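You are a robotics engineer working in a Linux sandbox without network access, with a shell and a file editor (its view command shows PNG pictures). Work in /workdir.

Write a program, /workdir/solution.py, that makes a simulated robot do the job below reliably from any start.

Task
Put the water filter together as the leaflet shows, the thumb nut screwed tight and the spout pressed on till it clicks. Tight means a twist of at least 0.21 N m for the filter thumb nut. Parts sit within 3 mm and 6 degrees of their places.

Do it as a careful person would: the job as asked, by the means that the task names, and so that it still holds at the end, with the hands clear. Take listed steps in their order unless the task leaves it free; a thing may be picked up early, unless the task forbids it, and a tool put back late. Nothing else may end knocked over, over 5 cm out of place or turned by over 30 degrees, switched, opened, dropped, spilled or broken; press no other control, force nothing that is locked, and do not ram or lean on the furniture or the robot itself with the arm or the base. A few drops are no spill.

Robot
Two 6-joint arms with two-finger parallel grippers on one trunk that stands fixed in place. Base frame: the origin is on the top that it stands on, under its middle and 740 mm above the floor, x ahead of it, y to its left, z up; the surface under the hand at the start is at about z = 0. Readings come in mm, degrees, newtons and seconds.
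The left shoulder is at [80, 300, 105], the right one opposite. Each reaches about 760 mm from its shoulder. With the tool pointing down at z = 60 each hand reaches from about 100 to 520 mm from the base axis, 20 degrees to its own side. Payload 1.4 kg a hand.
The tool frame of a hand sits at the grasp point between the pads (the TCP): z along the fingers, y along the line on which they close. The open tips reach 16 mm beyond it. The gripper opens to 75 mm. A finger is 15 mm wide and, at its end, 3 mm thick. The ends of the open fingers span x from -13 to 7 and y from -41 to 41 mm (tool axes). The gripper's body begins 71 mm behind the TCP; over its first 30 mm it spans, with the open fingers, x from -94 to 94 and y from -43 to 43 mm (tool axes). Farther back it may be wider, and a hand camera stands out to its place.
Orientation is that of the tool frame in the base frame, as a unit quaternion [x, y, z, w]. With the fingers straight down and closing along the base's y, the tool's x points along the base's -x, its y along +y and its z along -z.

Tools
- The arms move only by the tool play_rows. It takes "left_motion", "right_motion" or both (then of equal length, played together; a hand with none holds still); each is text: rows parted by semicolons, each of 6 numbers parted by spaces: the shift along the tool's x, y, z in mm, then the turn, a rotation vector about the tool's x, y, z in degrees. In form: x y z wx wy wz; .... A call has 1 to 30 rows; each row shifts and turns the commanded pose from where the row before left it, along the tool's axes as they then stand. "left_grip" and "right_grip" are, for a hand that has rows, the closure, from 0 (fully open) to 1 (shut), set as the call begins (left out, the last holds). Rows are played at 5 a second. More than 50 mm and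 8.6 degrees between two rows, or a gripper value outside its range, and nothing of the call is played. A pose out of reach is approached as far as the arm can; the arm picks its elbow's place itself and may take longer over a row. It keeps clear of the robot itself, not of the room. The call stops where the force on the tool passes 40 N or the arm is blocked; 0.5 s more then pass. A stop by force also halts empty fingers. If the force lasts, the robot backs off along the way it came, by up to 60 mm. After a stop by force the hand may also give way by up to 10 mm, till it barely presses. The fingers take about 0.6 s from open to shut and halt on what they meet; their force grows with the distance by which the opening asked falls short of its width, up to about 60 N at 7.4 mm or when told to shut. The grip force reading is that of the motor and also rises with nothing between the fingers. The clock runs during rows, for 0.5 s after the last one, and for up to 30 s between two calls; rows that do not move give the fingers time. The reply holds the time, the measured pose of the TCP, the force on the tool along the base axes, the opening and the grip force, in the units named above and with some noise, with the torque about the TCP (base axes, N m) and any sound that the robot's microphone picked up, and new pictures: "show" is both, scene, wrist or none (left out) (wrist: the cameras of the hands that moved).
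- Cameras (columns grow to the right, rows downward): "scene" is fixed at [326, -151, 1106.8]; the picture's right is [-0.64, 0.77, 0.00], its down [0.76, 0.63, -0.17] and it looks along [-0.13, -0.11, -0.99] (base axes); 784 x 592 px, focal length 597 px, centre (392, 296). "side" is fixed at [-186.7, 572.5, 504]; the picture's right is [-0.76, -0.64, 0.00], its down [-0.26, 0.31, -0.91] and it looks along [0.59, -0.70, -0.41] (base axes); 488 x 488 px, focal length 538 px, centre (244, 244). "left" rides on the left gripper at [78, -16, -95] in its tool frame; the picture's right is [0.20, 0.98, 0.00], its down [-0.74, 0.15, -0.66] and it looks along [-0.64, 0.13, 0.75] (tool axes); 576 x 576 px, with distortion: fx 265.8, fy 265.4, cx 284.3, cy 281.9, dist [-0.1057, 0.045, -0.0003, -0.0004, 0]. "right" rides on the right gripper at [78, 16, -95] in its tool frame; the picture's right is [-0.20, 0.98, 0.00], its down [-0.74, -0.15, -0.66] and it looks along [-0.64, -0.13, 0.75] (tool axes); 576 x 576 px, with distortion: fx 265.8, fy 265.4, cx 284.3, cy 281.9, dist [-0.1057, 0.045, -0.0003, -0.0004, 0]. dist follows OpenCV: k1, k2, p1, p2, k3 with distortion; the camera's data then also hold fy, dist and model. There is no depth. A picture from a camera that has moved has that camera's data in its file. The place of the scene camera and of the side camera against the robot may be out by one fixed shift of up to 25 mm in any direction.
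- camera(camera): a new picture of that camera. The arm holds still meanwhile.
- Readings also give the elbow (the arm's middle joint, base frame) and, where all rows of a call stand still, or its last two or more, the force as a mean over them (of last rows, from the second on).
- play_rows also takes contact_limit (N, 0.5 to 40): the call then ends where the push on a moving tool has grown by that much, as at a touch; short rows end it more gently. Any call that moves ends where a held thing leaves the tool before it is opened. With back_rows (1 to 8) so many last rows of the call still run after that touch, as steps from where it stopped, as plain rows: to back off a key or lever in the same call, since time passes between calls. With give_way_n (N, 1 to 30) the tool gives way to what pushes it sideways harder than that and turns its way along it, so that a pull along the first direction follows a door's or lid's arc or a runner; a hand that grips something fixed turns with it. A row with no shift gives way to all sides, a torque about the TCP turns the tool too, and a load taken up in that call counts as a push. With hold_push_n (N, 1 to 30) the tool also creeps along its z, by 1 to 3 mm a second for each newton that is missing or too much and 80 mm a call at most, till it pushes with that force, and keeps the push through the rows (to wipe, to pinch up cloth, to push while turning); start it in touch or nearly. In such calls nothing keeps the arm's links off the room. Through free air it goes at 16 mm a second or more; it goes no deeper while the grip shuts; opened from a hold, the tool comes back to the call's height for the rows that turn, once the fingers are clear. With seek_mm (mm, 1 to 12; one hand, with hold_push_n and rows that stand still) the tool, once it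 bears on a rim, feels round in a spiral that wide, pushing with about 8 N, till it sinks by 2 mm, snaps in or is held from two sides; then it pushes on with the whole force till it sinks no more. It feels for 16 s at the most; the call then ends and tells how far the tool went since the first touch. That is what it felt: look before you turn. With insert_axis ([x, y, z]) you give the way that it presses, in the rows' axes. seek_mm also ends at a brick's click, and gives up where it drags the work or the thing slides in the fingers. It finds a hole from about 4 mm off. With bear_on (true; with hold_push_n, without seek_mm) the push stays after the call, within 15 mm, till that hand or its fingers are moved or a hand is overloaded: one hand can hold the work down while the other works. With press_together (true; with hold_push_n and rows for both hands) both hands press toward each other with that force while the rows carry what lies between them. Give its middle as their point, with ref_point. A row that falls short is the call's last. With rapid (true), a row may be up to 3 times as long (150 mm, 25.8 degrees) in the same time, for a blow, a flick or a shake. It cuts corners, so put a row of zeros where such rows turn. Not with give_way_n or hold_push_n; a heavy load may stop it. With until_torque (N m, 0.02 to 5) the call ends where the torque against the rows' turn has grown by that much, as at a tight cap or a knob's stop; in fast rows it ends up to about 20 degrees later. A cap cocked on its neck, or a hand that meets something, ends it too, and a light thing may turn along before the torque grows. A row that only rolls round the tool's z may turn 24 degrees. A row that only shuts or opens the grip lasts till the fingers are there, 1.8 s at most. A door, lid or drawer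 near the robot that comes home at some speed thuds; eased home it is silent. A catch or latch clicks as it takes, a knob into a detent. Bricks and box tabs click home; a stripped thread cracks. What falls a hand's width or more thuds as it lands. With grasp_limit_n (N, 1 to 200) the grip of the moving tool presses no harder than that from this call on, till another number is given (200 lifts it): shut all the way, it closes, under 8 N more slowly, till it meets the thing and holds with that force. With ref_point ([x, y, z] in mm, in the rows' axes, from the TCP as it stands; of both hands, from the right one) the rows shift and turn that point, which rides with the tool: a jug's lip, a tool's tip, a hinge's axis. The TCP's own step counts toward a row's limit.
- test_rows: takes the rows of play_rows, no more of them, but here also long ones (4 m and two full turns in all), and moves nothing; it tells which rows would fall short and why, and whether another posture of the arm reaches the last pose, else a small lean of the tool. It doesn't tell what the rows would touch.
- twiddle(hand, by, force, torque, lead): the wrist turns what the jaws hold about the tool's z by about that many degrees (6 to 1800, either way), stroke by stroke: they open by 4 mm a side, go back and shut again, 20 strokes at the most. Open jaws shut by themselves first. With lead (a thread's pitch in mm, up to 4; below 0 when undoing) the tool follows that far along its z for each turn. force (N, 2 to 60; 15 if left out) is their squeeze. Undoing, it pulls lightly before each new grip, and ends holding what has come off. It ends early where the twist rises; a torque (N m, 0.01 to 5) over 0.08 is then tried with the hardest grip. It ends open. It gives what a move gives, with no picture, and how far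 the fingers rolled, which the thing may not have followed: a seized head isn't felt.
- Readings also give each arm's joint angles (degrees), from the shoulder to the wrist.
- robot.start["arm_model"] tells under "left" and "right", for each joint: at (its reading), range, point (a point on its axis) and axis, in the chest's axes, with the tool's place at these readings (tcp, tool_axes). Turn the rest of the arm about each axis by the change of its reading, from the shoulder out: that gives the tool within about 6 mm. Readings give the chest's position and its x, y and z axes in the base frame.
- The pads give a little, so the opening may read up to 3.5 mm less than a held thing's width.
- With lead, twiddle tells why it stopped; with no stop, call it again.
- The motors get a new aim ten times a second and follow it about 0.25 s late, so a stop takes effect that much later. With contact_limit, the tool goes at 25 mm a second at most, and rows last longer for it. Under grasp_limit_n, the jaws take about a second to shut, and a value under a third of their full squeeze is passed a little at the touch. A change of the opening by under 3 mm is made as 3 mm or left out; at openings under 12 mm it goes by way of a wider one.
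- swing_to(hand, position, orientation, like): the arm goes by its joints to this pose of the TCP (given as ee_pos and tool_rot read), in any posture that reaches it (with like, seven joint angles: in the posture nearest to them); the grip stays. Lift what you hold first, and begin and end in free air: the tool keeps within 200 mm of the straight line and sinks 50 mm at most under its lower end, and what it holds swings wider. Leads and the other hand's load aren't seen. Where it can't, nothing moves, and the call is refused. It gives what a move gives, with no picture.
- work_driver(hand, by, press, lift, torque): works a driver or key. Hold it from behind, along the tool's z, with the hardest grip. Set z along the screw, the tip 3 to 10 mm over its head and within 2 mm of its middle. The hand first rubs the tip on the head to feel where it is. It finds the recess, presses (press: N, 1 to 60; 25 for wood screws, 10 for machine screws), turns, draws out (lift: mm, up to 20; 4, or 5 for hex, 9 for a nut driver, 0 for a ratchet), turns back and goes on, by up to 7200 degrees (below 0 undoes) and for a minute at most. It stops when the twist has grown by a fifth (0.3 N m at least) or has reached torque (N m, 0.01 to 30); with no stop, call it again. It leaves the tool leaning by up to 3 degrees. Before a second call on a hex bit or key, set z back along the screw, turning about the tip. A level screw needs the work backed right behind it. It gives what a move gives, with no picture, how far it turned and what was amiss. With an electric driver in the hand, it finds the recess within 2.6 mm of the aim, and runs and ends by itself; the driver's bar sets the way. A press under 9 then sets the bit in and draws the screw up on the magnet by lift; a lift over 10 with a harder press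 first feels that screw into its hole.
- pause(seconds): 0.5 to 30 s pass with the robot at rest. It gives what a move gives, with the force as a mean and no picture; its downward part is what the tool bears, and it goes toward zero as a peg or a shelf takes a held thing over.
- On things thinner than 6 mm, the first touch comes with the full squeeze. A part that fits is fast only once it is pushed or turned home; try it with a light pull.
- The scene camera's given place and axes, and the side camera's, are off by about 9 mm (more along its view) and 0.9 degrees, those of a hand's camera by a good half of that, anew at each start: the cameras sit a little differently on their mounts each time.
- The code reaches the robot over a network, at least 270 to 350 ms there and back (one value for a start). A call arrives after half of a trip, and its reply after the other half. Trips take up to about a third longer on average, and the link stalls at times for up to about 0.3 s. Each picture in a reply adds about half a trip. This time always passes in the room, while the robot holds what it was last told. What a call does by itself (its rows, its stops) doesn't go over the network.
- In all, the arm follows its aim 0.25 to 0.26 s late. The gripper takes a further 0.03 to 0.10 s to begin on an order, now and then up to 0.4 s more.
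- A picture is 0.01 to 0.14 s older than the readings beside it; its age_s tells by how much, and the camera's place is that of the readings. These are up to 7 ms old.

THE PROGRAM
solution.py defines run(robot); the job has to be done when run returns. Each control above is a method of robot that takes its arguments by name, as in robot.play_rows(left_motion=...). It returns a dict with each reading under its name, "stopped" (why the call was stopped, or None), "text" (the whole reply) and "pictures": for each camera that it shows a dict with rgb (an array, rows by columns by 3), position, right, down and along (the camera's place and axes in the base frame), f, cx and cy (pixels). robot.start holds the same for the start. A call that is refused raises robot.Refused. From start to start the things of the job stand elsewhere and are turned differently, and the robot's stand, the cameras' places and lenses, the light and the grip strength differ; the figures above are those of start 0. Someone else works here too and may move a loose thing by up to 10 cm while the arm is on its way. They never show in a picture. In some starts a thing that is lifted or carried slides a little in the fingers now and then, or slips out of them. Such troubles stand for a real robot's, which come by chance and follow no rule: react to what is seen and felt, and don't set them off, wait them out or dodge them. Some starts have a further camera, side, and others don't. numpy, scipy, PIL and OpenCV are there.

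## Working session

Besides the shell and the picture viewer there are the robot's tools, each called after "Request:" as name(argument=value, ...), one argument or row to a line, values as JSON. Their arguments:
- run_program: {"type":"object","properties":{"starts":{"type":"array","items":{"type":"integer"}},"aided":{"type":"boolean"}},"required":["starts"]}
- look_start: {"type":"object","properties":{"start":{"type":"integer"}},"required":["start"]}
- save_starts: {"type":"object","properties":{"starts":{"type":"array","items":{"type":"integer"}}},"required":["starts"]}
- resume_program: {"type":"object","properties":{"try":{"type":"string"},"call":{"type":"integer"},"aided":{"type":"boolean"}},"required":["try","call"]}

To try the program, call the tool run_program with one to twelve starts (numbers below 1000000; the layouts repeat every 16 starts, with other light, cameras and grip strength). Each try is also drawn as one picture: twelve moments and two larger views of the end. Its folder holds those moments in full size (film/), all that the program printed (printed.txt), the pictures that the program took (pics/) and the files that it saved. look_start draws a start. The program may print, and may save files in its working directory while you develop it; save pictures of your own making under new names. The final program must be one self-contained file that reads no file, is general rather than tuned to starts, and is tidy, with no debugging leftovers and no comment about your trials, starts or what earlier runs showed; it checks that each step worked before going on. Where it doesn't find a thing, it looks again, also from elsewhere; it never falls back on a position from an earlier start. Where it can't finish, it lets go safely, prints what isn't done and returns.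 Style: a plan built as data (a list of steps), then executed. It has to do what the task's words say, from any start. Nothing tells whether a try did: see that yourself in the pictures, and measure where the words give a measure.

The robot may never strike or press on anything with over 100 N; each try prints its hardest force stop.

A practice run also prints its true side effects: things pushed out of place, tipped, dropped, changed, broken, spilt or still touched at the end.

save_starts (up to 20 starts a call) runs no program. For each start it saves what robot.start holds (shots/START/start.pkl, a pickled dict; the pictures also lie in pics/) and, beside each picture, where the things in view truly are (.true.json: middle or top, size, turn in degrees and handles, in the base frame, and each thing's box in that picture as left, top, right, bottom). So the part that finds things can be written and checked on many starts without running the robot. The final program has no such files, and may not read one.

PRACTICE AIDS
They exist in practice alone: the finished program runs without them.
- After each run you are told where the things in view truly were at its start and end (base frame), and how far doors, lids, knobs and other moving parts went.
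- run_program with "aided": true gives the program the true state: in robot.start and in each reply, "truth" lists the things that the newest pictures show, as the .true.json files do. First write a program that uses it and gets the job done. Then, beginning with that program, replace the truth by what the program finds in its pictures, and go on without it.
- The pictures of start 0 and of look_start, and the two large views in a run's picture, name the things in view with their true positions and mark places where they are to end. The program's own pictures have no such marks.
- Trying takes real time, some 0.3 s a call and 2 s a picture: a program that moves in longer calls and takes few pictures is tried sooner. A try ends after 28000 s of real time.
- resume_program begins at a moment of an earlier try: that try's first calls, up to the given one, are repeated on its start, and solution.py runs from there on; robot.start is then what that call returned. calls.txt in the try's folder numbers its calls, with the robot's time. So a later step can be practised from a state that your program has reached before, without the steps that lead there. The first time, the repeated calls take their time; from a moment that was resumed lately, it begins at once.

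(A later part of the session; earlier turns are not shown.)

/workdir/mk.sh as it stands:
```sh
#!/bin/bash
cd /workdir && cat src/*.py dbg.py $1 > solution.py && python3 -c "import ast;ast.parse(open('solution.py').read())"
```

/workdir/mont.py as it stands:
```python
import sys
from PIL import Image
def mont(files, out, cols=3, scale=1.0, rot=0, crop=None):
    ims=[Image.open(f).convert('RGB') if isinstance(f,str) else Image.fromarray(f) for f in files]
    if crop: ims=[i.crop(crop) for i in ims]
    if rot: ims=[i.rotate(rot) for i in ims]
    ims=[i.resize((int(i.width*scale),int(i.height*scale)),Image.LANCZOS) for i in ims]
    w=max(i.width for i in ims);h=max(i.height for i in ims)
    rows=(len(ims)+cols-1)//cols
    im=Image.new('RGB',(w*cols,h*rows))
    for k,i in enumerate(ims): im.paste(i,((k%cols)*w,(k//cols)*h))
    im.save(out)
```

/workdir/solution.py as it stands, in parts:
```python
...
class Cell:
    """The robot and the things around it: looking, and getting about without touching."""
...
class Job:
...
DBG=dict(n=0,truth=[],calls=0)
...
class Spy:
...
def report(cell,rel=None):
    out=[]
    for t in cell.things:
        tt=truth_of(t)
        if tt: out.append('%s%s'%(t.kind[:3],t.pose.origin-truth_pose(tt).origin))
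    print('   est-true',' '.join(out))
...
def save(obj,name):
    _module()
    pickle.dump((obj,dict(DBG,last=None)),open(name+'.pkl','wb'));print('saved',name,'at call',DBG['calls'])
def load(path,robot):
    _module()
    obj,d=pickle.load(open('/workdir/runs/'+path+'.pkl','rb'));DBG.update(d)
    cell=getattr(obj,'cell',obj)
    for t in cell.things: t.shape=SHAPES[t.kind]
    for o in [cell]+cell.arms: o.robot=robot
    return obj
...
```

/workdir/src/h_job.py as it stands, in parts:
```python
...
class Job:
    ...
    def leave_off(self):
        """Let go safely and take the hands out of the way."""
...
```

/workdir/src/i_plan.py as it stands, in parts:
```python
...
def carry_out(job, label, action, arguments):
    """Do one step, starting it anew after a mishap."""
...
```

```bash
cd /workdir && sed -n 261,480p src/h_job.py; cat src/i_plan.py dbg.py
```

```text
            if scores.max() > 0.45:
                thing.put(Pose(thing.pose.axes, places[np.argmax(scores)]), [1.0, 1.0, 1.0, 2.0, 2.0, 0.0], self.base)
        if self.offset(thing)[2] > seat + 3.0 or np.linalg.norm(self.offset(thing)[:2]) > 3.5:
            raise Mishap("the %s does not sit in its place" % thing.kind)

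    # -- the steps

    def survey(self):
        cell = self.cell
        for arm in cell.arms:
            cell.rise(arm)
            cell.park(arm)
        cell.overview()
        for thing in [thing for thing in cell.unseen if thing.kind in ON_TABLE]:
            cell.hunt(thing)
        for tray in cell.all("tray"):
            for swing in (0.0, 60.0, -60.0):
                cell.inspect(cell.nearest_arm(tray.pose.origin), tray.pose.origin, swing)
        for thing in list(cell.unseen):
            cell.hunt(thing)
        self.arm = cell.nearest_arm(self.base.pose.origin)
        cell.inspect(self.arm, self.base.pose([20.0, 0.0, 40.0]))

    def onto_pin(self, kind):
        """Get the next part of a kind into a hand, and over its pin if it is not yet on it."""
        thing = self.arm.held or self.part(kind)
        if not self.arm.held:
            self.pick(thing)
        if not self.threaded(thing):
            self.carry()
        return thing

    def thread(self, kind, seat):
        """Put a part onto the rod and see it down to its seat."""
        thing = self.onto_pin(kind)
        end = self.lowest(seat + 1.0)
        self.slide([z for z in (ROD_TOP - 9.0, ROD_SHOULDER - 10.0) if z > end + 4.0] + [end])
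        self.release(seat, 1.5 if kind in ("ring", "sleeve") else 0.6)
        self.check_seat(thing, seat)
        self.fitted.append(thing)

    def start(self, kind, z):
        """Stand the nut or the spout loosely on its pin."""
        thing = self.onto_pin(kind)
        self.slide([z - 2.0], 4.5)
        self.release(z, 0.4)
        self.cell.look(self.arm)
        note("stands", thing.found, self.offset(thing), np.degrees(thing.pose.axes[:2, 2]))

    def on_nut(self, arm, lean, angle):
        nut = self.cell.all("nut")[0]
        return pinch(attitude(bearing(self.base.pose.origin - arm.stand) + angle, lean), self.base.pose([0.0, 0.0, nut.local.origin[2] + 12.0]))

    def sweep(self):
        """The arm, its lean, and the angles between which it can turn the nut."""
        choices = []
        for arm, lean in product(self.cell.arms, (12.0, 17.0, 23.0, 30.0, 38.0, 46.0)):
            ends = [next((a for a in sense * np.arange(0.0, 100.0, 4.0) if self.cell.ease(arm, self.on_nut(arm, lean, a + 4.0 * sense)) < 3.0),
                         sense * 100.0) for sense in (1.0, -1.0)]
            choices.append((ends[0] - ends[1] - 2.0 * lean, arm, lean, *ends))
        _, arm, lean, high, low = max(choices, key=lambda choice: choice[0])
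        if high - low < 40.0:
            raise Trouble("no hand can turn the nut")
        return arm, lean, high, low

    def wind_back(self, arm, lean, angle):
        """Take the open fingers round the nut to an angle, and centre them on it by sight."""
        nut, grip = self.cell.all("nut")[0], GRIPS["nut"]
        if arm is self.arm and np.linalg.norm(arm.pose(TIPS) - nut.pose([0.0, 0.0, 12.0])) < 9.0:
            now = wrap(bearing(-arm.pose.axes[:, 0]) - bearing(self.base.pose.origin - arm.stand))
            angles = np.r_[np.linspace(now, angle, int(abs(angle - now) / 17.0) + 2)[1:-1], angle - 5.0, angle - 1.5, angle]
            arm.follow([arm.aim(self.on_nut(arm, lean, a)) for a in angles], rapid=True, free=False)
        else:
            self.approach(nut, arm, nut.pose.inverse() * self.on_nut(arm, lean, angle))
        nut.loosen([0.1, 0.1, 0.5, 0.1, 0.1, 0.0])
        self.base.loosen(lying(0.8, 2.0))
        self.cell.look(arm)
        miss = np.linalg.norm(arm.pose(TIPS) - self.on_nut(arm, lean, angle)(TIPS))
        note("nut", nut.found, nut.local.origin, "miss %.1f" % miss, "base", self.base.pose.origin[:2], "%.1f" % bearing(self.base.pose.axes[:, 0]))
        if self.base.doubted or miss > (grip.open - grip.width) / 2.0:
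            raise Mishap("the nut is not between the fingers")
        if miss > 1.2:
            arm.glide(arm.trimmed(self.on_nut(arm, lean, angle), TIPS))

    def wind(self, arm, lean, angles, push, **options):
        """Turn the gripped nut through some angles, bearing down on it; gives the twist that is read."""
        arm.follow([arm.bearing_down(arm.aim(self.on_nut(arm, lean, a)), push) for a in angles], rest=2, free=False, **options)
        note("wind", "%.0f" % angles[-1], "T %.2f" % arm.torque[2], "F", arm.force, "gap", arm.gap, "off", self.base.pose.inverse()(arm.pose(TIPS)))
        if arm.gap < GRIPS["nut"].width - 6.0:
            raise Mishap("the nut has left the fingers")
        return arm.torque[2]

    def run_down(self):
        """Turn the nut with a light grip, stroke by stroke, till it bears on the lid."""
        arm, lean, high, low = self.sweep()
        note("sweep", arm.name, lean, high, low)
        for _ in range(int(4000.0 / (high - low))):
            self.wind_back(arm, lean, high)
            angles = np.linspace(high, low, int((high - low) / 15.0) + 2)[1:]
            twist = self.wind(arm, lean, angles, 1.5, wait=3, grip=0.0, grasp_limit_n=12.0, rapid=True, until_torque=0.25)
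            arm.grip(GRIPS["nut"].open, rows=2)
            if self.cell.all("nut")[0].local.origin[2] < NUT_SEAT + 2.5 and twist > np.median(self.idle_twists or [0.1]) + 0.07:
                return
            self.idle_twists.append(twist)
        raise Trouble("the nut does not go down")

    def tighten(self):
        """Turn the nut on in small steps, with a firm grip, till the twist is well over what is asked."""
        arm, lean, high, low = self.sweep()
        idle = np.median(self.idle_twists or [0.1])
        for _ in range(4):
            self.wind_back(arm, lean, high - 5.0)
            arm.grip(0.0, grasp_limit_n=32.0)
            for angle in np.arange(high - 17.0, low, -12.0):
                twist = self.wind(arm, lean, [angle + 6.0, angle], 8.0) - idle
                if twist > TWIST:
                    break
            self.wind(arm, lean, [angle + 1.0], 0.0)
            arm.grip(GRIPS["nut"].open)
            if twist > TWIST:
                self.cell.rise(arm)
                self.fitted += self.cell.all("nut")
                return
        raise Trouble("the nut does not get tight")

    def aim_spout(self):
        """Take hold of the spout where it stands on the nipple, and turn it to point outward."""
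        cell, spout = self.cell, self.cell.all("spout")[0]
        for _ in range(3):
            yaw, choices = bearing(spout.local.axes[:, 0]), []
            for arm, (rank, hold), share in product(cell.arms, enumerate(spout_holds((12.0, 6.0, 18.0, 26.0))), (1.0, 0.6)):
                poses = [self.base.pose * Pose(turn(EZ, yaw * (1.0 - k)), spout.local.origin) for k in (0.0, share / 2.0, share)]
                merit = self.stance(spout, arm, hold, [(0.0, poses)])[0]
                choices.append((min(merit, 5.0) - 0.3 * rank * (merit > 0.0) - 4.0 * (share < 1.0), arm, hold, share))
            merit, arm, hold, share = max(choices, key=lambda choice: choice[0])
            note("spout yaw %.1f" % yaw, arm.name, share, merit, bearing(hold.axes[:, 2]), np.degrees(np.arccos(-hold.axes[2, 2])))
            self.approach(spout, arm, hold)
            self.seize(spout)
            self.watch()
            for _ in range(2):
                self.turn_spout(yaw * (1.0 - share))
            if share == 1.0:
                return
            self.release(SPOUT_SEAT + 1.0, 0.4)
        raise Trouble("the spout cannot be turned outward")

    def turn_spout(self, yaw):
        arm, spout = self.arm, self.arm.held
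        pose = self.base.pose.inverse() * spout.pose
        now = bearing(pose.axes[:, 0])
        if abs(now - yaw) > 1.2:
            yaws = np.r_[np.linspace(now, yaw, int(abs(now - yaw) / 5.0) + 2)[1:], yaw]
            arm.follow([arm.aim(self.over(pose.origin[2], axes=self.base.pose.axes @ turn(EZ, a))) for a in yaws], free=False)
            self.base.loosen(lying(0.5, 0.7))
            self.watch()
        note("turned", self.offset(spout), "%.1f" % bearing((self.base.pose.inverse() * spout.pose).axes[:, 0]), np.degrees(spout.pose.axes[:2, 2]), arm.force)

    def press_spout(self):
        """Press the spout down harder and harder till it clicks, and see that it points outward."""
        spout = self.cell.all("spout")[0]
        if self.arm.held:
            self.release(SPOUT_SEAT + 1.0, 0.4)
        self.aim_spout()
        arm = self.arm
        rest = arm.q + arm.play[:, 0]
        for force in np.arange(8.0, 45.0, 5.0):
            if "snap" in "".join(each.heard for each in self.cell.arms) or arm.force[2] > 33.0:
                break
            arm.send(arm.spaced([arm.bearing_down(rest, force)]) + [arm.bearing_down(rest, force)] * 3)
            note("press", force, arm.force, arm.torque, self.offset(spout), arm.heard)
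        arm.send(arm.spaced([rest]) + [rest])
        self.release(SPOUT_SEAT, 0.4)
        self.cell.look(arm)
        self.cell.rise(arm)
        self.cell.look(arm)
        note("spout", spout.found, self.offset(spout), bearing(spout.local.axes[:, 0]))
        if "snap" not in "".join(each.heard for each in self.cell.arms):
            raise Mishap("the spout has not clicked")
        if abs(bearing(spout.local.axes[:, 0])) > 3.5:
            raise Mishap("the spout does not point outward")

    def withdraw(self):
        for arm in self.cell.arms:
            self.cell.park(arm)

    # -- when things go wrong

    def regroup(self):
        """Get the hand into free air after a mishap, with what it still holds."""
        cell, arm, thing = self.cell, self.arm, self.arm.held
        if thing and not self.holding():
            arm.held = None
            if self.threaded(thing):
                thing.put(thing.pose, [1.0, 1.0, 1.0, 1.0, 1.0, 2.0 * thing.shape.turned], self.base)
            else:
                thing.put(Pose(righted(thing.pose.axes), at_height(thing.pose.origin, 0.0)), np.zeros(6))
                thing.doubt(250.0)
        if not arm.held:
            arm.grip(min(arm.gap + 16.0, OPEN))
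        if not arm.held or not self.threaded(thing):
            cell.rise(arm, max(225.0, arm.pose.origin[2] + 20.0 * bool(arm.held)))

    def leave_off(self):
        """Let go safely and take the hands out of the way."""
        if self.holding() and not self.threaded(self.arm.held):
            self.put_back()
        self.arm.grip(min(self.arm.gap + 16.0, OPEN))
        self.arm.held = None
        self.cell.rise(self.arm)
        self.withdraw()


# ---------------------------------------------------------------- the plan

PLAN = [
    ("find the parts", Job.survey, ()),
    ("fit the seal ring", Job.thread, ("ring", 22.0)),
    ("fit the first strainer disc", Job.thread, ("disc", 22.0)),
    ("fit the carbon cartridge", Job.thread, ("carbon cartridge", 29.0)),
    ("fit the second strainer disc", Job.thread, ("disc", 59.0)),
    ("fit the resin cartridge", Job.thread, ("resin cartridge", 66.0)),
    ("fit the third strainer disc", Job.thread, ("disc", 96.0)),
    ("fit the mineral cartridge", Job.thread, ("mineral cartridge", 103.0)),
    ("fit the sleeve", Job.thread, ("sleeve", 26.0)),
    ("fit the lid", Job.thread, ("lid", 136.0)),
    ("set the thumb nut on the rod", Job.start, ("nut", NUT_START)),
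    ("run the thumb nut down", Job.run_down, ()),
    ("screw the thumb nut tight", Job.tighten, ()),
    ("set the spout on its nipple", Job.start, ("spout", SPOUT_SEAT + 1.0)),
    ("press the spout on", Job.press_spout, ()),
    ("take the hands clear", Job.withdraw, ()),
]
ATTEMPTS = 6


def carry_out(job, label, action, arguments):
    """Do one step, starting it anew after a mishap."""
    for attempt in range(ATTEMPTS):
        try:
            if attempt:
                job.regroup()
            return action(job, *arguments)
        except Mishap as mishap:
            print("%s: %s" % (label, mishap))
    raise Trouble("it went wrong %d times" % ATTEMPTS)


def run(robot):
    job = Job(Cell(robot))
    for done, step in enumerate(PLAN):
        try:
            carry_out(job, *step)
        except (Trouble, robot.Refused) as trouble:
            print("Stopped: %s. Not done: %s." % (trouble, "; ".join(label for label, _, _ in PLAN[done:])))
            with suppress(Trouble, robot.Refused):
                job.leave_off()
            return
    print("The water filter is assembled.")


# ---- development harness
import pickle, os, time
np.set_printoptions(suppress=True, linewidth=220, precision=1)
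KIND={'filter base':'base','seal ring':'ring','strainer disc':'disc','filter sleeve':'sleeve','filter lid':'lid','filter thumb nut':'nut','filter spout':'spout','cartridge tray':'tray','housing tray':'tray'}
DBG=dict(n=0,truth=[],calls=0)
def truth_pose(t):
    R=turn(EZ,t['yaw']);o=at_height(t['centre'],t['foot_top_z'][0])
    if t['name']=='filter base': o=o-R@[19.8,0,0]
    if t['name']=='filter spout': o=o-R@[17.7,0,0]
    return Pose(R,o)
def truth_of(thing):
    c=[t for t in DBG['truth'] if KIND.get(t['name'],t['name'])==thing.kind and 'foot_top_z' in t]
    return min(c,key=lambda t:np.linalg.norm(truth_pose(t).origin-thing.pose.origin)) if c else None
class Spy:
    def __init__(self,robot): DBG['truth']=robot.start.get('truth') or []; self.r=robot; self.start=robot.start; self.Refused=robot.Refused
    def __getattr__(self,k):
        if k.startswith('__') or k=='r': raise AttributeError(k)
        f=getattr(self.r,k)
        def g(**kw):
            rep=f(**kw);DBG['calls']+=1
            if rep.get('truth'):
                new=rep['truth'];names=[t['name'] for t in new]
                DBG['truth']=new+[t for t in DBG['truth'] if t['name'] not in names or ('disc' in t['name'] and names.count(t['name'])<3 and min(np.linalg.norm(np.subtract(t['centre'],u['centre'])) for u in new if 'disc' in u['name'])>3 )]
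            odd=[str(v)[:150] for kk,v in rep.items() if k!='test_rows' and v and ('reach' in kk or 'sound' in kk or 'heard' in kk or kk=='stopped')]
            if odd: print('  !',DBG['calls'],k,odd)
            DBG['last']=rep
            return rep
        return g
    def __getstate__(self): return {'x':1}
    def __setstate__(self,s): pass
def snap(cell,view,tag):
    im=(255*(view.rgb/255)**0.75).astype(np.uint8);im=cv2.resize(im,None,fx=2,fy=2,interpolation=cv2.INTER_CUBIC)
    for l in outlines(view,cell.things,cell.things):
        o,w=view.nearest_edges(l.pixels,l.along,l.normals,1,l.thing.shape.contrast)
        for p,g in zip(l.pixels,(w>.3)&(np.abs(o)<1)): cv2.circle(im,(int((p[0]+.25)*16),int((p[1]+.25)*16)),8,(0,255,0) if g else (255,0,255),-1,cv2.LINE_AA,3)
    if view.camera is not cell.scene: im=im[::-1,::-1]
    cv2.imwrite('o%03d_%s.jpg'%(DBG['n'],tag),im[...,::-1],[1,88]);DBG['n']+=1
_look=Cell.look
def look(self,arm,*a,**k):
    b=arm.pose;v=_look(self,arm,*a,**k)
    if not DBG.get("quiet"): print('   look',DBG['n'],'c%d'%DBG['calls'],arm.name[0],'jump',arm.pose.minus(b),' '.join('%s%.0f'%(t.kind[:2] if t.found else t.kind[:2].upper(),t.match*10) for t in self.things if t.shown>.25))
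    pickle.dump((dict(rgb=v.rgb,f=v.focal[0],fy=v.focal[1],cx=v.centre[0]+.5,cy=v.centre[1]+.5,dist=v.radial),v.eye.axes,v.eye.origin,v.open>.5,[(t.kind,t.pose.axes,t.pose.origin,t.found) for t in self.things],DBG['truth']),open('v%03d.pkl'%DBG['n'],'wb'))
    snap(self,v,arm.name[0]);return v
Cell.look=look
def report(cell,rel=None):
    out=[]
    for t in cell.things:
        tt=truth_of(t)
        if tt: out.append('%s%s'%(t.kind[:3],t.pose.origin-truth_pose(tt).origin))
    print('   est-true',' '.join(out))
def _module():
    import sys,types
    m=types.ModuleType('sol');m.__dict__.update({k:v for k,v in globals().items() if not k.startswith('__')});sys.modules['sol']=m
    for k,v in list(globals().items()):
        if isinstance(v,type) and v.__module__=='<run_path>': v.__module__='sol'
def save(obj,name):
    _module()
    pickle.dump((obj,dict(DBG,last=None)),open(name+'.pkl','wb'));print('saved',name,'at call',DBG['calls'])
def load(path,robot):
    _module()
    obj,d=pickle.load(open('/workdir/runs/'+path+'.pkl','rb'));DBG.update(d)
    cell=getattr(obj,'cell',obj)
    for t in cell.things: t.shape=SHAPES[t.kind]
    for o in [cell]+cell.arms: o.robot=robot
    return obj
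def note(*a): print('  ',*a)
def note_offset(job,arm,tag=''):
    t=arm.held;b=job.base;cell=job.cell
    J=t.jacobian()[:3]-levered(b.jacobian(),t.pose.origin-b.pose.origin)[:3]
    R=turn(EZ,arm.q[0]).T
    print('   to',tag,'c%d'%DBG['calls'],np.round(R@(t.pose.origin-b.pose.origin),1),'sd',np.sqrt(np.diag(R@J@cell.belief.cover@J.T@R.T)),'tilt',R[:2,:2]@np.degrees(t.pose.axes[:2,2]),'F',R@arm.force)
_send=Arm.send
def send(self,commands,*a,**k):
    ok=_send(self,commands,*a,**k)
    with open('joints.pkl','ab') as f: pickle.dump((self.name,DBG['calls'],ok,np.array(commands[-1]),self.q.copy(),self.force,self.torque),f)
    return ok
Arm.send=send
```

```bash
cd /workdir && cat > xf.py <<'EOF'


LOAD,FROM,UPTO=None,0,16
def run(robot):
    robot=Spy(robot)
    job=load(LOAD,robot) if LOAD else Job(Cell(robot))
    t0=time.process_time()
    for k in range(FROM,UPTO):
        print('== step',k,PLAN[k][0],'call',DBG['calls'],'t %.0f'%(DBG.get('last') or {}).get('time',0),'cpu %.0f'%(time.process_time()-t0))
        try:
            carry_out(job,*PLAN[k])
        except (Trouble,robot.Refused) as e:
            print('STOPPED',repr(e)); save(job,'fail')
            with suppress(Trouble,robot.Refused): job.leave_off()
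            return
        if k==0: report(job.cell)
        save(job,'p%d'%k)
    print('DONE t %.0f'%DBG['last']['time'])
EOF
./mk.sh xf.py && python3 -m pyflakes solution.py 2>/dev/null | head; cat off.py
```

```text
# offline access to the dev build:  from off import *
import runpy,glob,sys
_src=''.join(open(f).read() for f in sorted(glob.glob('/workdir/src/*.py')))+open('/workdir/dbg.py').read()
_n=__name__;__name__='<run_path>';exec(_src);__name__=_n
from mont import mont
```

```bash
cd /workdir && sed -i 's/^LOAD,FROM,UPTO=.*/LOAD,FROM,UPTO=None,0,11/' xf.py && ./mk.sh xf.py
```

```text
(no output)
```

Request:
run_program(
  starts=[0,3],
  aided=true,
)

```text
start 0: the program ran to its end; ended at 519 s after 202 calls; force stops 0; side effects: none; picture: runs/023_start0/film.png
truly, at the start (base frame, mm): filter base middle [348.0, -243.0, 82.0], turned -57.0 degrees; seal ring middle [220.0, 124.0, 15.0], turned -89.0 degrees; strainer disc middle [260.0, -472.0, 17.0], turned -90.0 degrees; carbon cartridge middle [380.0, -540.0, 21.0], turned -90.0 degrees; strainer disc middle [260.0, -540.0, 17.0], turned -90.0 degrees; resin cartridge middle [380.0, -608.0, 21.0], turned -90.0 degrees; strainer disc middle [260.0, -608.0, 17.0], turned -90.0 degrees; mineral cartridge middle [380.0, -472.0, 21.0], turned -90.0 degrees; filter sleeve middle [380.0, 127.0, 64.0], turned -89.0 degrees; filter lid middle [296.0, 70.0, 14.0], turned -89.0 degrees; filter thumb nut middle [222.0, 14.0, 16.0], turned -89.0 degrees; filter spout middle [360.0, 12.0, 66.0], turned -179.0 degrees; cartridge tray middle [330.0, -540.0, 9.0], turned -90.0 degrees; small washing tub middle [315.0, -780.0, 45.0], turned -90.0 degrees; small yellow t-shirt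 middle [326.0, -788.0, 36.0], its own corners (two of the hem, then the upper outer ends) [[301.0, -836.0, 5.0], [309.0, -768.0, 5.0], [294.0, -704.0, 5.0], [367.0, -833.0, 5.0]], the middle of its top edge [344.0, -728.0, 40.0], 19% lying open; housing tray middle [296.0, 70.0, 10.0], turned -89.0 degrees
truly, at the end (base frame, mm): filter base middle [348.0, -243.0, 82.0], turned -57.0 degrees; seal ring middle [337.0, -226.0, 24.0], turned -116.0 degrees; strainer disc middle [337.0, -226.0, 25.0], turned -34.0 degrees; carbon cartridge middle [337.0, -226.0, 44.0], turned -38.0 degrees; strainer disc middle [336.0, -227.0, 62.0], turned -26.0 degrees; resin cartridge middle [336.0, -227.0, 81.0], turned -29.0 degrees; strainer disc middle [337.0, -227.0, 99.0], turned -18.0 degrees; mineral cartridge middle [337.0, -226.0, 118.0], turned -45.0 degrees; filter sleeve middle [337.0, -227.0, 84.0], turned -128.0 degrees; filter lid middle [337.0, -226.0, 144.0], turned -134.0 degrees; filter thumb nut middle [337.0, -226.0, 169.0], turned -135.0 degrees; filter spout middle [360.0, 12.0, 66.0], turned -179.0 degrees; filter leaflet middle [598.0, -326.0, 133.0], turned -90.0 degrees; housing tray middle [296.0, 71.0, 10.0], turned -89.0 degrees; cartridge tray middle [330.0, -540.0, 9.0], turned -90.0 degrees
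to 155.0 c165 [  1.2  -0.2 155.6] sd [0.6 0.3 0.5] tilt [-0.1 -0.4] F [3.2 1.  2.7]
   to 124.0 c166 [  1.7  -0.2 125.4] sd [0.7 0.3 0.5] tilt [-0.2 -0.4] F [3.  0.8 2.4]
   to 27.0 c167 [ 1.6  0.2 29.8] sd [0.8 0.4 0.6] tilt [-0.2 -0.4] F [3.  1.  2.3]
   look 54 c170 r jump [ 0.1  0.5 -0.1  0.1 -0.   0. ] tr9 ba7 ri6 mi7 re7 di6 ca6 di7 sl7 sp10
   seat True [ 0.1  0.5 26.4]
saved p8 at call 170
== step 9 fit the lid call 170 t 440 cpu 25
   choose lid right [-16.2 -16.2 -16.2 -16.2   5.9   7.5   7.    6.5]
   look 55 c172 r jump [ 0.4 -0.   0.8  0.1 -0.1 -0.1] tr10 li10 sp8
   look 56 c174 r jump [-0.4 -0.3 -0.1 -0.   0.1 -0. ] tr10 li10 sp7
   at [ 0.5  0.3  1.7  1.3 -0.9 -0.3]
   gap 58.0
   look 57 c178 r jump [-0.2  0.  -0.4 -0.   0.  -0. ] tr10 li10 sp8
   in hand [-0.2 -0.2  1.3 -0.   1.  -0.5] [0.  0.3]
   look 58 c180 r jump [ 0.3 -0.4  0.2 -0.1 -0.1 -0. ] tr9 ba8 tr9 li8 ri5 mi8 re8 di6 ca6 di6 sl6 sp9
   to 170.0 c181 [  1.5  -0.2 170.8] sd [0.7 0.3 0.5] tilt [-0.1 -0.8] F [ 1.6 -0.1  1.7]
   look 59 c182 r jump [ 0.1 -0.1 -0.1 -0.  -0.  -0. ] tr9 ba7 tr10 li9 RI5 mi8 re7 di6 CA5 di7 di8 sl7 sp10
   to 155.0 c183 [  1.8  -0.4 155.2] sd [0.7 0.3 0.5] tilt [ 0.6 -0.8] F [ 0.9 -0.8  2. ]
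   to 137.0 c184 [  2.1  -0.5 137.4] sd [0.7 0.3 0.5] tilt [ 1.1 -0.7] F [ 1.6 -0.8  1.6]
   look 60 c187 r jump [ 0.   0.2  0.1 -0.   0.1  0.1] tr9 ba8 tr10 li10 RI5 mi7 re7 DI3 CA4 DI5 di8 sl8 sp10
   seat True [  0.5   0.1 135.9]
saved p9 at call 187
== step 10 set the thumb nut on the rod call 187 t 481 cpu 27
   choose nut right [-16.2 -16.2 -16.2 -16.2   3.5   7.5   7.    6.5]
   look 61 c189 r jump [ 0.1 -0.5  0.2 -0.   0.  -0.1] tr9 nu8 sp8
   look 62 c191 r jump [ 0.4 -0.4 -0.2 -0.  -0.  -0.1] tr8 nu8 sp9
   at [ 0.5  1.2  1.  -1.5  1.5 -2.8]
   gap 30.5
   look 63 c195 r jump [ 0.  -0.4  0.  -0.   0.  -0.1] tr10 nu9 sp8
   in hand [ 1.   0.2 -0.7 -0.5 -1.3 -2.8] [0.5 0.7]
   look 64 c197 r jump [ 0.2 -0.4  0.2 -0.1 -0.1  0. ] tr8 ba8 tr10 li9 RI5 mi8 re7 nu10 DI4 CA5 di7 di7 sl8 sp9
   to 170.0 c198 [  0.6  -0.2 168.3] sd [0.8 0.4 0.6] tilt [0.3 0.2] F [ 1.9 -0.5  1.8]
   look 65 c199 r jump [ 0.   0.3 -0.1  0.1  0.  -0. ] tr9 ba8 tr10 li9 ri6 mi7 re7 nu10 DI4 ca6 di6 di9 sl8 sp10
   to 157.3 c200 [  0.9  -0.2 159.1] sd [0.7 0.4 0.5] tilt [0.4 0.1] F [2.4 0.2 4.6]
   look 66 c202 r jump [ 0.1  0.   0.1  0.  -0.   0. ] tr9 ba8 tr10 li9 RI5 mi7 re7 nu9 DI5 ca6 di7 di8 sl8 sp9
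   stands True [  0.2   0.1 159.4] [-0.  -0.1]
saved p10 at call 202
DONE t 519

start 3: the program ran to its end; ended at 297 s after 118 calls; force stops 0; side effects: none; picture: runs/023_start3/film.png
truly, at the start (base frame, mm): filter base middle [326.0, 80.0, 82.0], turned 178.0 degrees; seal ring middle [206.0, 420.0, 15.0], turned -76.0 degrees; strainer disc middle [260.0, -172.0, 17.0], turned -90.0 degrees; carbon cartridge middle [380.0, -240.0, 21.0], turned -90.0 degrees; strainer disc middle [260.0, -240.0, 17.0], turned -90.0 degrees; resin cartridge middle [380.0, -308.0, 21.0], turned -90.0 degrees; strainer disc middle [260.0, -308.0, 17.0], turned -90.0 degrees; mineral cartridge middle [380.0, -172.0, 21.0], turned -90.0 degrees; filter sleeve middle [361.0, 457.0, 64.0], turned -76.0 degrees; filter lid middle [291.0, 384.0, 14.0], turned -76.0 degrees; filter thumb nut middle [231.0, 313.0, 16.0], turned -76.0 degrees; filter spout middle [366.0, 340.0, 66.0], turned -166.0 degrees; cartridge tray middle [330.0, -240.0, 9.0], turned -90.0 degrees; housing tray middle [291.0, 384.0, 10.0], turned -76.0 degrees; filter leaflet middle [569.0, 158.0, 133.0], turned -90.0 degrees; small yellow t-shirt middle [326.0, -488.0, 36.0], its own corners (two of the hem, then the upper outer ends) [[301.0, -536.0, 5.0], [309.0, -468.0, 5.0], [294.0, -404.0, 5.0], [367.0, -533.0, 5.0]], the middle of its top edge [344.0, -428.0, 40.0], 19% lying open
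truly, at the end (base frame, mm): filter base middle [326.0, 80.0, 82.0], turned 178.0 degrees; seal ring middle [346.0, 79.0, 24.0], turned -122.0 degrees; strainer disc middle [347.0, 79.0, 26.0], turned -57.0 degrees; carbon cartridge middle [347.0, 79.0, 44.0], turned -50.0 degrees; strainer disc middle [259.0, -241.0, 17.0], turned -90.0 degrees; resin cartridge middle [379.0, -308.0, 21.0], turned -89.0 degrees; strainer disc middle [259.0, -309.0, 17.0], turned -90.0 degrees; mineral cartridge middle [378.0, -172.0, 21.0], turned -90.0 degrees; filter sleeve middle [362.0, 457.0, 64.0], turned -77.0 degrees; filter lid middle [292.0, 384.0, 14.0], turned -77.0 degrees; filter thumb nut middle [232.0, 313.0, 16.0], turned -77.0 degrees; filter spout middle [367.0, 340.0, 66.0], turned -167.0 degrees; cartridge tray middle [329.0, -241.0, 9.0], turned -89.0 degrees; small washing tub middle [315.0, -480.0, 45.0], turned -90.0 degrees; small yellow t-shirt middle [326.0, -488.0, 36.0], its own corners (two of the hem, then the upper outer ends) [[301.0, -536.0, 5.0], [309.0, -468.0, 5.0], [294.0, -404.0, 5.0], [367.0, -533.0, 5.0]], the middle of its top edge [344.0, -428.0, 40.0], 19% lying open
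o 155.0 c93 [ -1.3  -0.1 150.8] sd [0.6 0.4 0.5] tilt [3.3 0.7] F [4.2 0.5 2.7]
   to 124.0 c94 [ -0.5  -0.2 118.9] sd [0.8 0.5 0.7] tilt [1.1 0.6] F [ 7.2 -0.8  2.8]
   to 64.5 c95 [-0.8 -0.4 64. ] sd [1.  0.6 0.8] tilt [1.7 0.6] F [ 2.8 -0.2  1.9]
   look 26 c98 r jump [-0.2 -0.3  0.  -0.1  0.1 -0.1] ba7 di9 ca8 li10 nu9 ri8 sp8
   seat True [-0.3  0.1 29.4]
saved p3 at call 98
== step 4 fit the second strainer disc call 98 t 235 cpu 21
   choose disc left [-16.7 -16.7   7.    6.2 -16.8  -8.2   6.4   5.4]
  ! 101 play_rows ['row 4 (row 4: the arm would meet the other arm; short by 7.0 mm and 1.0 degrees)']
fit the second strainer disc: the left arm was stopped (row 4 (row 4: the arm would meet the other arm; short by 7.0 mm and 1.0 degrees))
   choose disc left [-16.7 -16.7   7.    6.2 -16.8  -8.2   6.4   5.4]
  ! 104 play_rows ['row 10 (row 10: the arm would meet the other arm; short by 5.0 mm and 1.0 degrees)']
fit the second strainer disc: the left arm was stopped (row 10 (row 10: the arm would meet the other arm; short by 5.0 mm and 1.0 degrees))
   choose disc left [-16.7 -16.7   7.    6.2 -16.8  -8.2   6.4   5.4]
  ! 107 play_rows ['row 9 (row 9: the arm would meet the other arm; short by 11.0 mm and 1.0 degrees)']
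fit the second strainer disc: the left arm was stopped (row 9 (row 9: the arm would meet the other arm; short by 11.0 mm and 1.0 degrees))
   choose disc left [-16.7 -16.7   7.    6.2 -16.8  -8.2   6.4   5.4]
  ! 110 play_rows ['row 13 (row 13: the arm would meet the other arm; short by 17.0 mm and 2.0 degrees)']
fit the second strainer disc: the left arm was stopped (row 13 (row 13: the arm would meet the other arm; short by 17.0 mm and 2.0 degrees))
   choose disc left [-16.7 -16.7   7.    6.2 -16.8  -8.2   6.4   5.4]
  ! 113 play_rows ['row 13 (row 13: the arm would meet the other arm; short by 24.0 mm and 3.0 degrees)']
fit the second strainer disc: the left arm was stopped (row 13 (row 13: the arm would meet the other arm; short by 24.0 mm and 3.0 degrees))
   choose disc left [-16.7 -16.7   7.    6.2 -16.8  -8.2   6.4   5.4]
  ! 116 play_rows ['row 13 (row 13: the arm would meet the other arm; short by 21.0 mm and 3.0 degrees)']
fit the second strainer disc: the left arm was stopped (row 13 (row 13: the arm would meet the other arm; short by 21.0 mm and 3.0 degrees))
STOPPED Trouble('it went wrong 6 times')
saved fail at call 116
  ! 118 play_rows ['row 1 (row 1: the arm would meet the other arm; short by 5.0 mm and 2.0 degrees)']
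```

View /workdir/runs/023_start3/film.png

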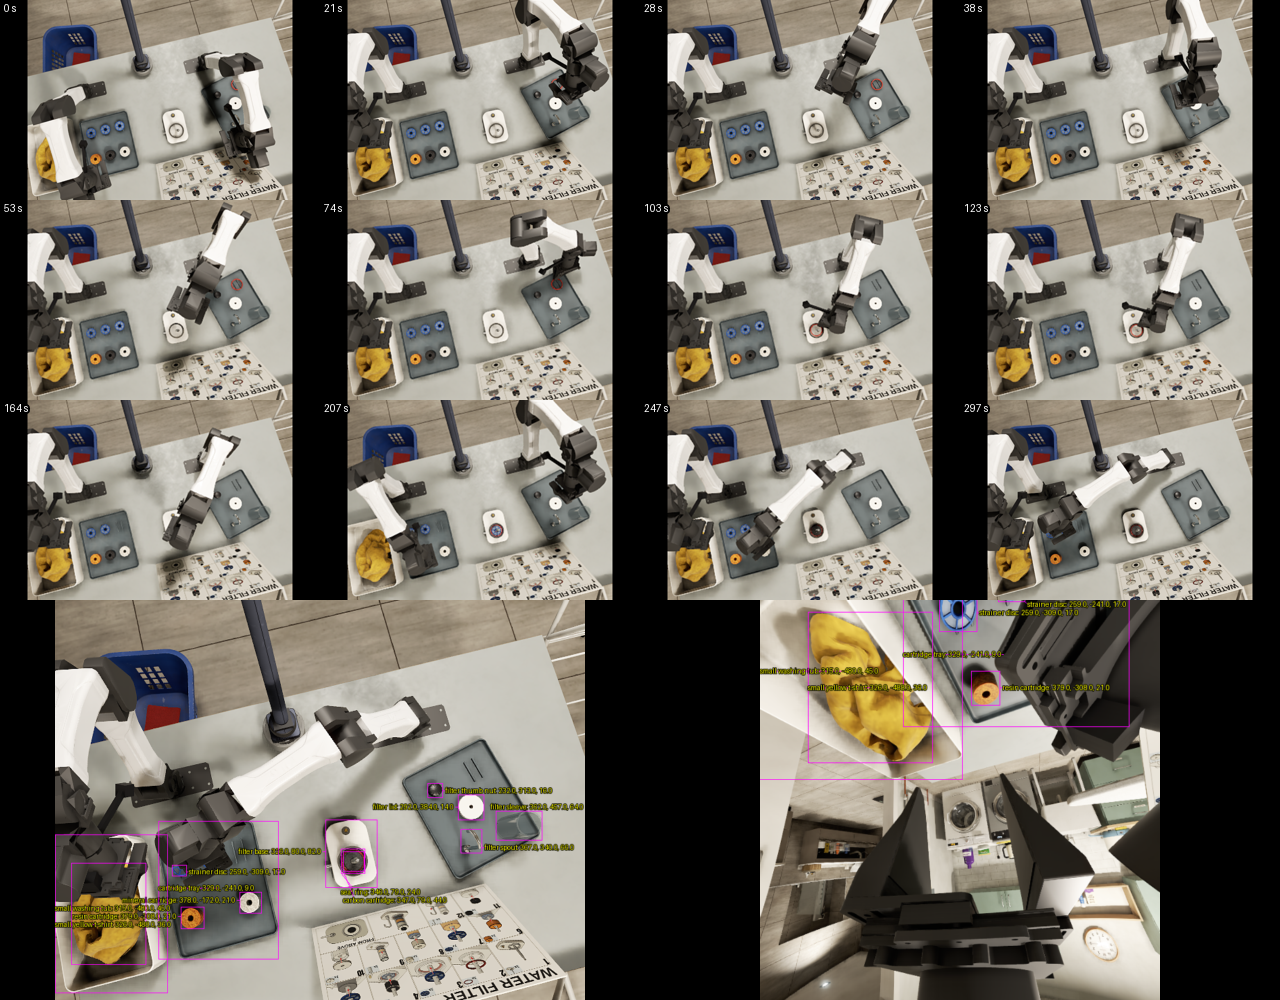

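```bash
cd /workdir; cut -c1-200 runs/023_start3/printed.txt | head -90
```

```text
== step 0 find the parts call 0 t 0 cpu 0
   spotted tray 0.92 [ 320.7 -241.7   -0. ] 90
   spotted base 0.84 [334.3  82.5   0. ] 178
   spotted tray 0.83 [278.7 387.3   0. ] 103
   spotted resin cartridge 0.96 [ 369.3 -305.4    6. ] 0
   spotted mineral cartridge 0.95 [ 368.6 -168.4    6. ] 0
   spotted disc 0.85 [ 248.1 -168.8   13. ] -0
   spotted disc 0.83 [ 248.7 -237.2   13. ] -0
   spotted disc 0.78 [ 248.8 -305.5   13. ] -0
   spotted carbon cartridge 0.78 [ 369.5 -237.3    6. ] 0
   spotted lid 0.70 [279.1 389.2   6. ] 0
   spotted nut 0.68 [217.5 317.9   6. ] 0
   spotted ring 0.93 [191.9 426.1  13. ] 0
   look 0 c14 l jump [-5.7 -6.5  9.4 -3.2 -0.5  0. ] ba9
   spotted sleeve 0.52 [362.2 453.1   6. ] -0
   look 1 c17 l jump [ 4.  -0.4 -1.3 -0.2 -0.3  0.1] ba8 tr10 li9
   spotted spout 0.46 [384.5 340.1   6. ] -164
   look 2 c22 l jump [-0.  -0.8  0.2 -0.2  0.2 -0.1] ba9
   look 3 c24 l jump [ 0.   0.4  0.1  0.1 -0.   0.1] ba8
   est-true tra[ 0.6 -6.  -0. ] bas[ 1.2 -4.5 -0. ] tra[ 1.3 -4.1 -0. ] res[ 0.9 -5.9  0. ] min[ 0.7 -5.   0. ] dis[ 0.2 -4.9 -0. ] dis[ 0.5 -5.3  0. ] dis[ 0.4 -5.7  0. ] car[ 1.1 -5.8  0. ] lid[ 1.8
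saved p0 at call 24
== step 1 fit the seal ring call 24 t 54 cpu 15
   choose ring left [  7.    5.    4.4   4.3 -17.3 -17.3 -17.3 -17.3]
   look 4 c27 l jump [ 0.2 -0.5  0.3  0.1 -0.2 -0.2] tr10 li10 ri9 sl9
   look 5 c29 l jump [-0.3 -1.  -0.2  0.   0.1 -0. ] tr10 li10 ri9 sl9
   at [-0.2  0.8  0.6 -0.2 -0.3 -4.9]
   gap 4.8
   look 6 c33 l jump [-0.4  0.4 -0.  -0.   0.1  0.1] tr9 li10 ri9 sl9
   in hand [-2.6  0.2  0.4 -0.6 -1.6 -5.3] [0.7 1.4]
   look 7 c36 l jump [ 0.8 -0.5  0.4  0.1 -0.1  0.2] ba8 tr9 li10 nu10 ri7 sp9
   to 170.0 c37 [  1.1   0.2 169.8] sd [0.9 0.5 0.9] tilt [ 1.4 -0.4] F [ 3.2 -0.6  1.5]
   look 8 c38 l jump [-0.1 -0.3  0.  -0.   0.1  0. ] ba7 tr9 li10 nu10 ri7 sp9
   to 169.0 c39 [ -0.6  -0.5 169.8] sd [0.8 0.5 0.8] tilt [ 1.8 -0.8] F [ 1.1 -0.9 -0.5]
   to 155.0 c40 [ -0.6  -0.2 155.9] sd [0.9 0.5 0.9] tilt [-0.2  0.1] F [3.8 0.1 2.2]
   to 124.0 c41 [ -0.6   0.1 123.6] sd [1.  0.6 1. ] tilt [-0.5  0.1] F [ 0.6 -0.6  2.3]
   to 39.5 c42 [ 0.6  0.2 43.9] sd [1.2 0.6 0.9] tilt [-0.6 -0.7] F [-1.1 -0.5  2. ]
   to 49.90006644860332 c43 [-0.5  0.3 50.2] sd [1.2 0.6 1. ] tilt [-1.2 -0.4] F [ 2.1 -0.5 -1.7]
   look 9 c44 l jump [-0.8 -0.4 -0.1  0.   0.1 -0.1] ba7 nu9 ri10
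   to 39.5 c45 [ 2.  -0.2 46.5] sd [0.7 0.4 0.7] tilt [-0.3 -0.4] F [-0.1 -0.5  0.9]
   to 52.49111438985695 c46 [ 0.5 -0.2 52.8] sd [0.7 0.4 0.7] tilt [-0.8 -0.1] F [ 1.4 -1.1 -1.6]
   look 10 c47 l jump [ 0.   0.   0.1 -0.  -0.  -0. ] ba8 nu8 ri10
   to 39.5 c48 [-0.7 -0.8 44.8] sd [0.7 0.4 0.7] tilt [ 0.2 -0.9] F [-1.5 -2.1  1. ]
   to 50.76947693970316 c49 [ 0.9  0.1 51.8] sd [0.7 0.4 0.7] tilt [-0.3  0.5] F [ 1.8 -0.6 -2.1]
   look 11 c50 l jump [-0.   0.   0.1  0.  -0.  -0. ] ba7 nu9 ri10
   to 39.5 c51 [ 2.4 -0.7 45.2] sd [0.7 0.4 0.7] tilt [-0.4 -1.5] F [-1.6 -1.1  0.7]
   to 51.15414705656427 c52 [-0.1  0.  51.7] sd [0.7 0.4 0.7] tilt [0.  0.2] F [ 2.2  0.6 -1.7]
   look 12 c53 l jump [ 0.  -0.2  0.1 -0.  -0.  -0. ] ba7 nu9 ri10
   to 39.5 c54 [ 2.1 -0.1 43. ] sd [0.7 0.4 0.7] tilt [ 0.7 -0.4] F [-1.4 -1.9  0.6]
   to 49.04847235769336 c55 [ 1.  -0.2 50.7] sd [0.6 0.4 0.7] tilt [-0.1 -0.2] F [ 2.3 -1.7 -1.8]
   look 13 c56 l jump [-0.1  0.2  0.1  0.   0.   0. ] ba7 nu9 ri10
   to 39.5 c57 [-0.5  1.6 42.9] sd [0.6 0.4 0.7] tilt [ 1.5 -0.6] F [-2.7  0.8  0.3]
   look 14 c60 l jump [ 0.7  0.6  0.6 -0.  -0.1  0.2] ba7 tr9 li10 nu9 ri9 sp9
   seat True [-0.3 -0.4 21.2]
saved p1 at call 60
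== step 2 fit the first strainer disc call 60 t 138 cpu 18
   choose disc left [  6.    7.5   7.    6.5 -17.2  -1.2   7.    5.6]
   look 15 c62 l jump [ 1.3  0.2  0.6 -0.1 -0.1  0. ] tr9 re10 mi9 di9 di9 di9 ca10
   look 16 c64 l jump [ 0.   0.   0.2 -0.   0.  -0. ] tr8 re10 mi9 di8 di8 di8
   at [ 0.8  0.6  0.6 -0.9 -0.2 -2.5]
   gap 42.6
   look 17 c68 l jump [ 0.6  0.9 -0.5  0.2 -0.1  0. ] tr7 re10 mi9 di6 ca8
   in hand [-0.4 -0.2  1.  -0.4 -0.6 -3. ] [-0.2  0.6]
   look 18 c70 l jump [-0.5 -0.4  0.  -0.   0.  -0.1] ba8 mi9 di7 di9 ri9
   to 170.0 c71 [ -0.3  -0.6 169.8] sd [0.9 0.3 0.6] tilt [ 1.7 -0.4] F [1.1 0.1 1.3]
   look 19 c72 l jump [ 0.5  0.1  0.2 -0.  -0.1  0.1] tr10 ba8 mi9 di7 di9 ri9
   to 155.0 c73 [ -0.2  -0.1 154.7] sd [0.9 0.3 0.6] tilt [ 0.1 -0.6] F [ 4.8 -0.5  2.8]
   to 124.0 c74 [  0.4  -0.2 124.9] sd [0.9 0.3 0.6] tilt [ 0.4 -0.6] F [ 5.3 -0.3  2.1]
   to 78.5 c75 [ 0.6  0.2 76.5] sd [0.9 0.4 0.6] tilt [ 0.5 -0.5] F [-0.1 -0.6  4. ]
   look 20 c78 l jump [-0.5 -0.5  0.2 -0.1  0.1 -0.1] tr9 ba8 mi9 di8 di8 ri8
   seat True [-0.5 -0.1 22.4]
saved p2 at call 78
== step 3 fit the carbon cartridge call 78 t 184 cpu 19
   choose carbon cartridge right [-16.7 -16.7 -16.7   5.8 -17.2 -17.2   7.    6.5]
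   look 21 c81 r jump [ 5.5 -5.9  7.8 -3.4 -3.3  2.6] tr10 re8 mi8 ca9
   look 22 c83 r jump [ 0.2  1.7 -0.8  0.   0.1  0. ] tr10 re9 mi8 ca9
   at [ 1.   0.   1.4 -1.6  2.7  1. ]
   gap 42.8
   look 23 c87 r jump [ 0.6 -0.6 -0.3 -0.1  0.  -0.2] tr10 re9 mi8 ca10
   in hand [-0.7  0.3  0.3 -0.6 -2.7  1.4] [1.6 0.3]
   look 24 c89 r jump [-1.8  0.1  4.4  0.5 -0.6  0.1] ba8 di8 ca9 nu9 ri7 sp8
   to 170.0 c90 [ -1.4   0.9 169.1] sd [0.8 0.7 0.6] tilt [ 2. -0.] F [-1.9 -0.9  0.6]
   look 25 c91 r jump [-0.5 -0.   0.1 -0.   0.   0. ] ba8 tr9 di9 ca10 li10 nu9 ri8 sp8
   to 169.0 c92 [ -2.    0.1 169.6] sd [0.6 0.4 0.5] tilt [1.9 0.6] F [-2.3  0.7 -1.7]
   to 155.0 c93 [ -1.3  -0.1 150.8] sd [0.6 0.4 0.5] tilt [3.3 0.7] F [4.2 0.5 2.7]
   to 124.0 c94 [ -0.5  -0.2 118.9] sd [0.8 0.5 0.7] tilt [1.1 0.6] F [ 7.2 -0.8  2.8]
   to 64.5 c95 [-0.8 -0.4 64. ] sd [1.  0.6 0.8] tilt [1.7 0.6] F [ 2.8 -0.2  1.9]
   look 26 c98 r jump [-0.2 -0.3  0.  -0.1  0.1 -0.1] ba7 di9 ca8 li10 nu9 ri8 sp8
   seat True [-0.3  0.1 29.4]
saved p3 at call 98
== step 4 fit the second strainer disc call 98 t 235 cpu 21
```

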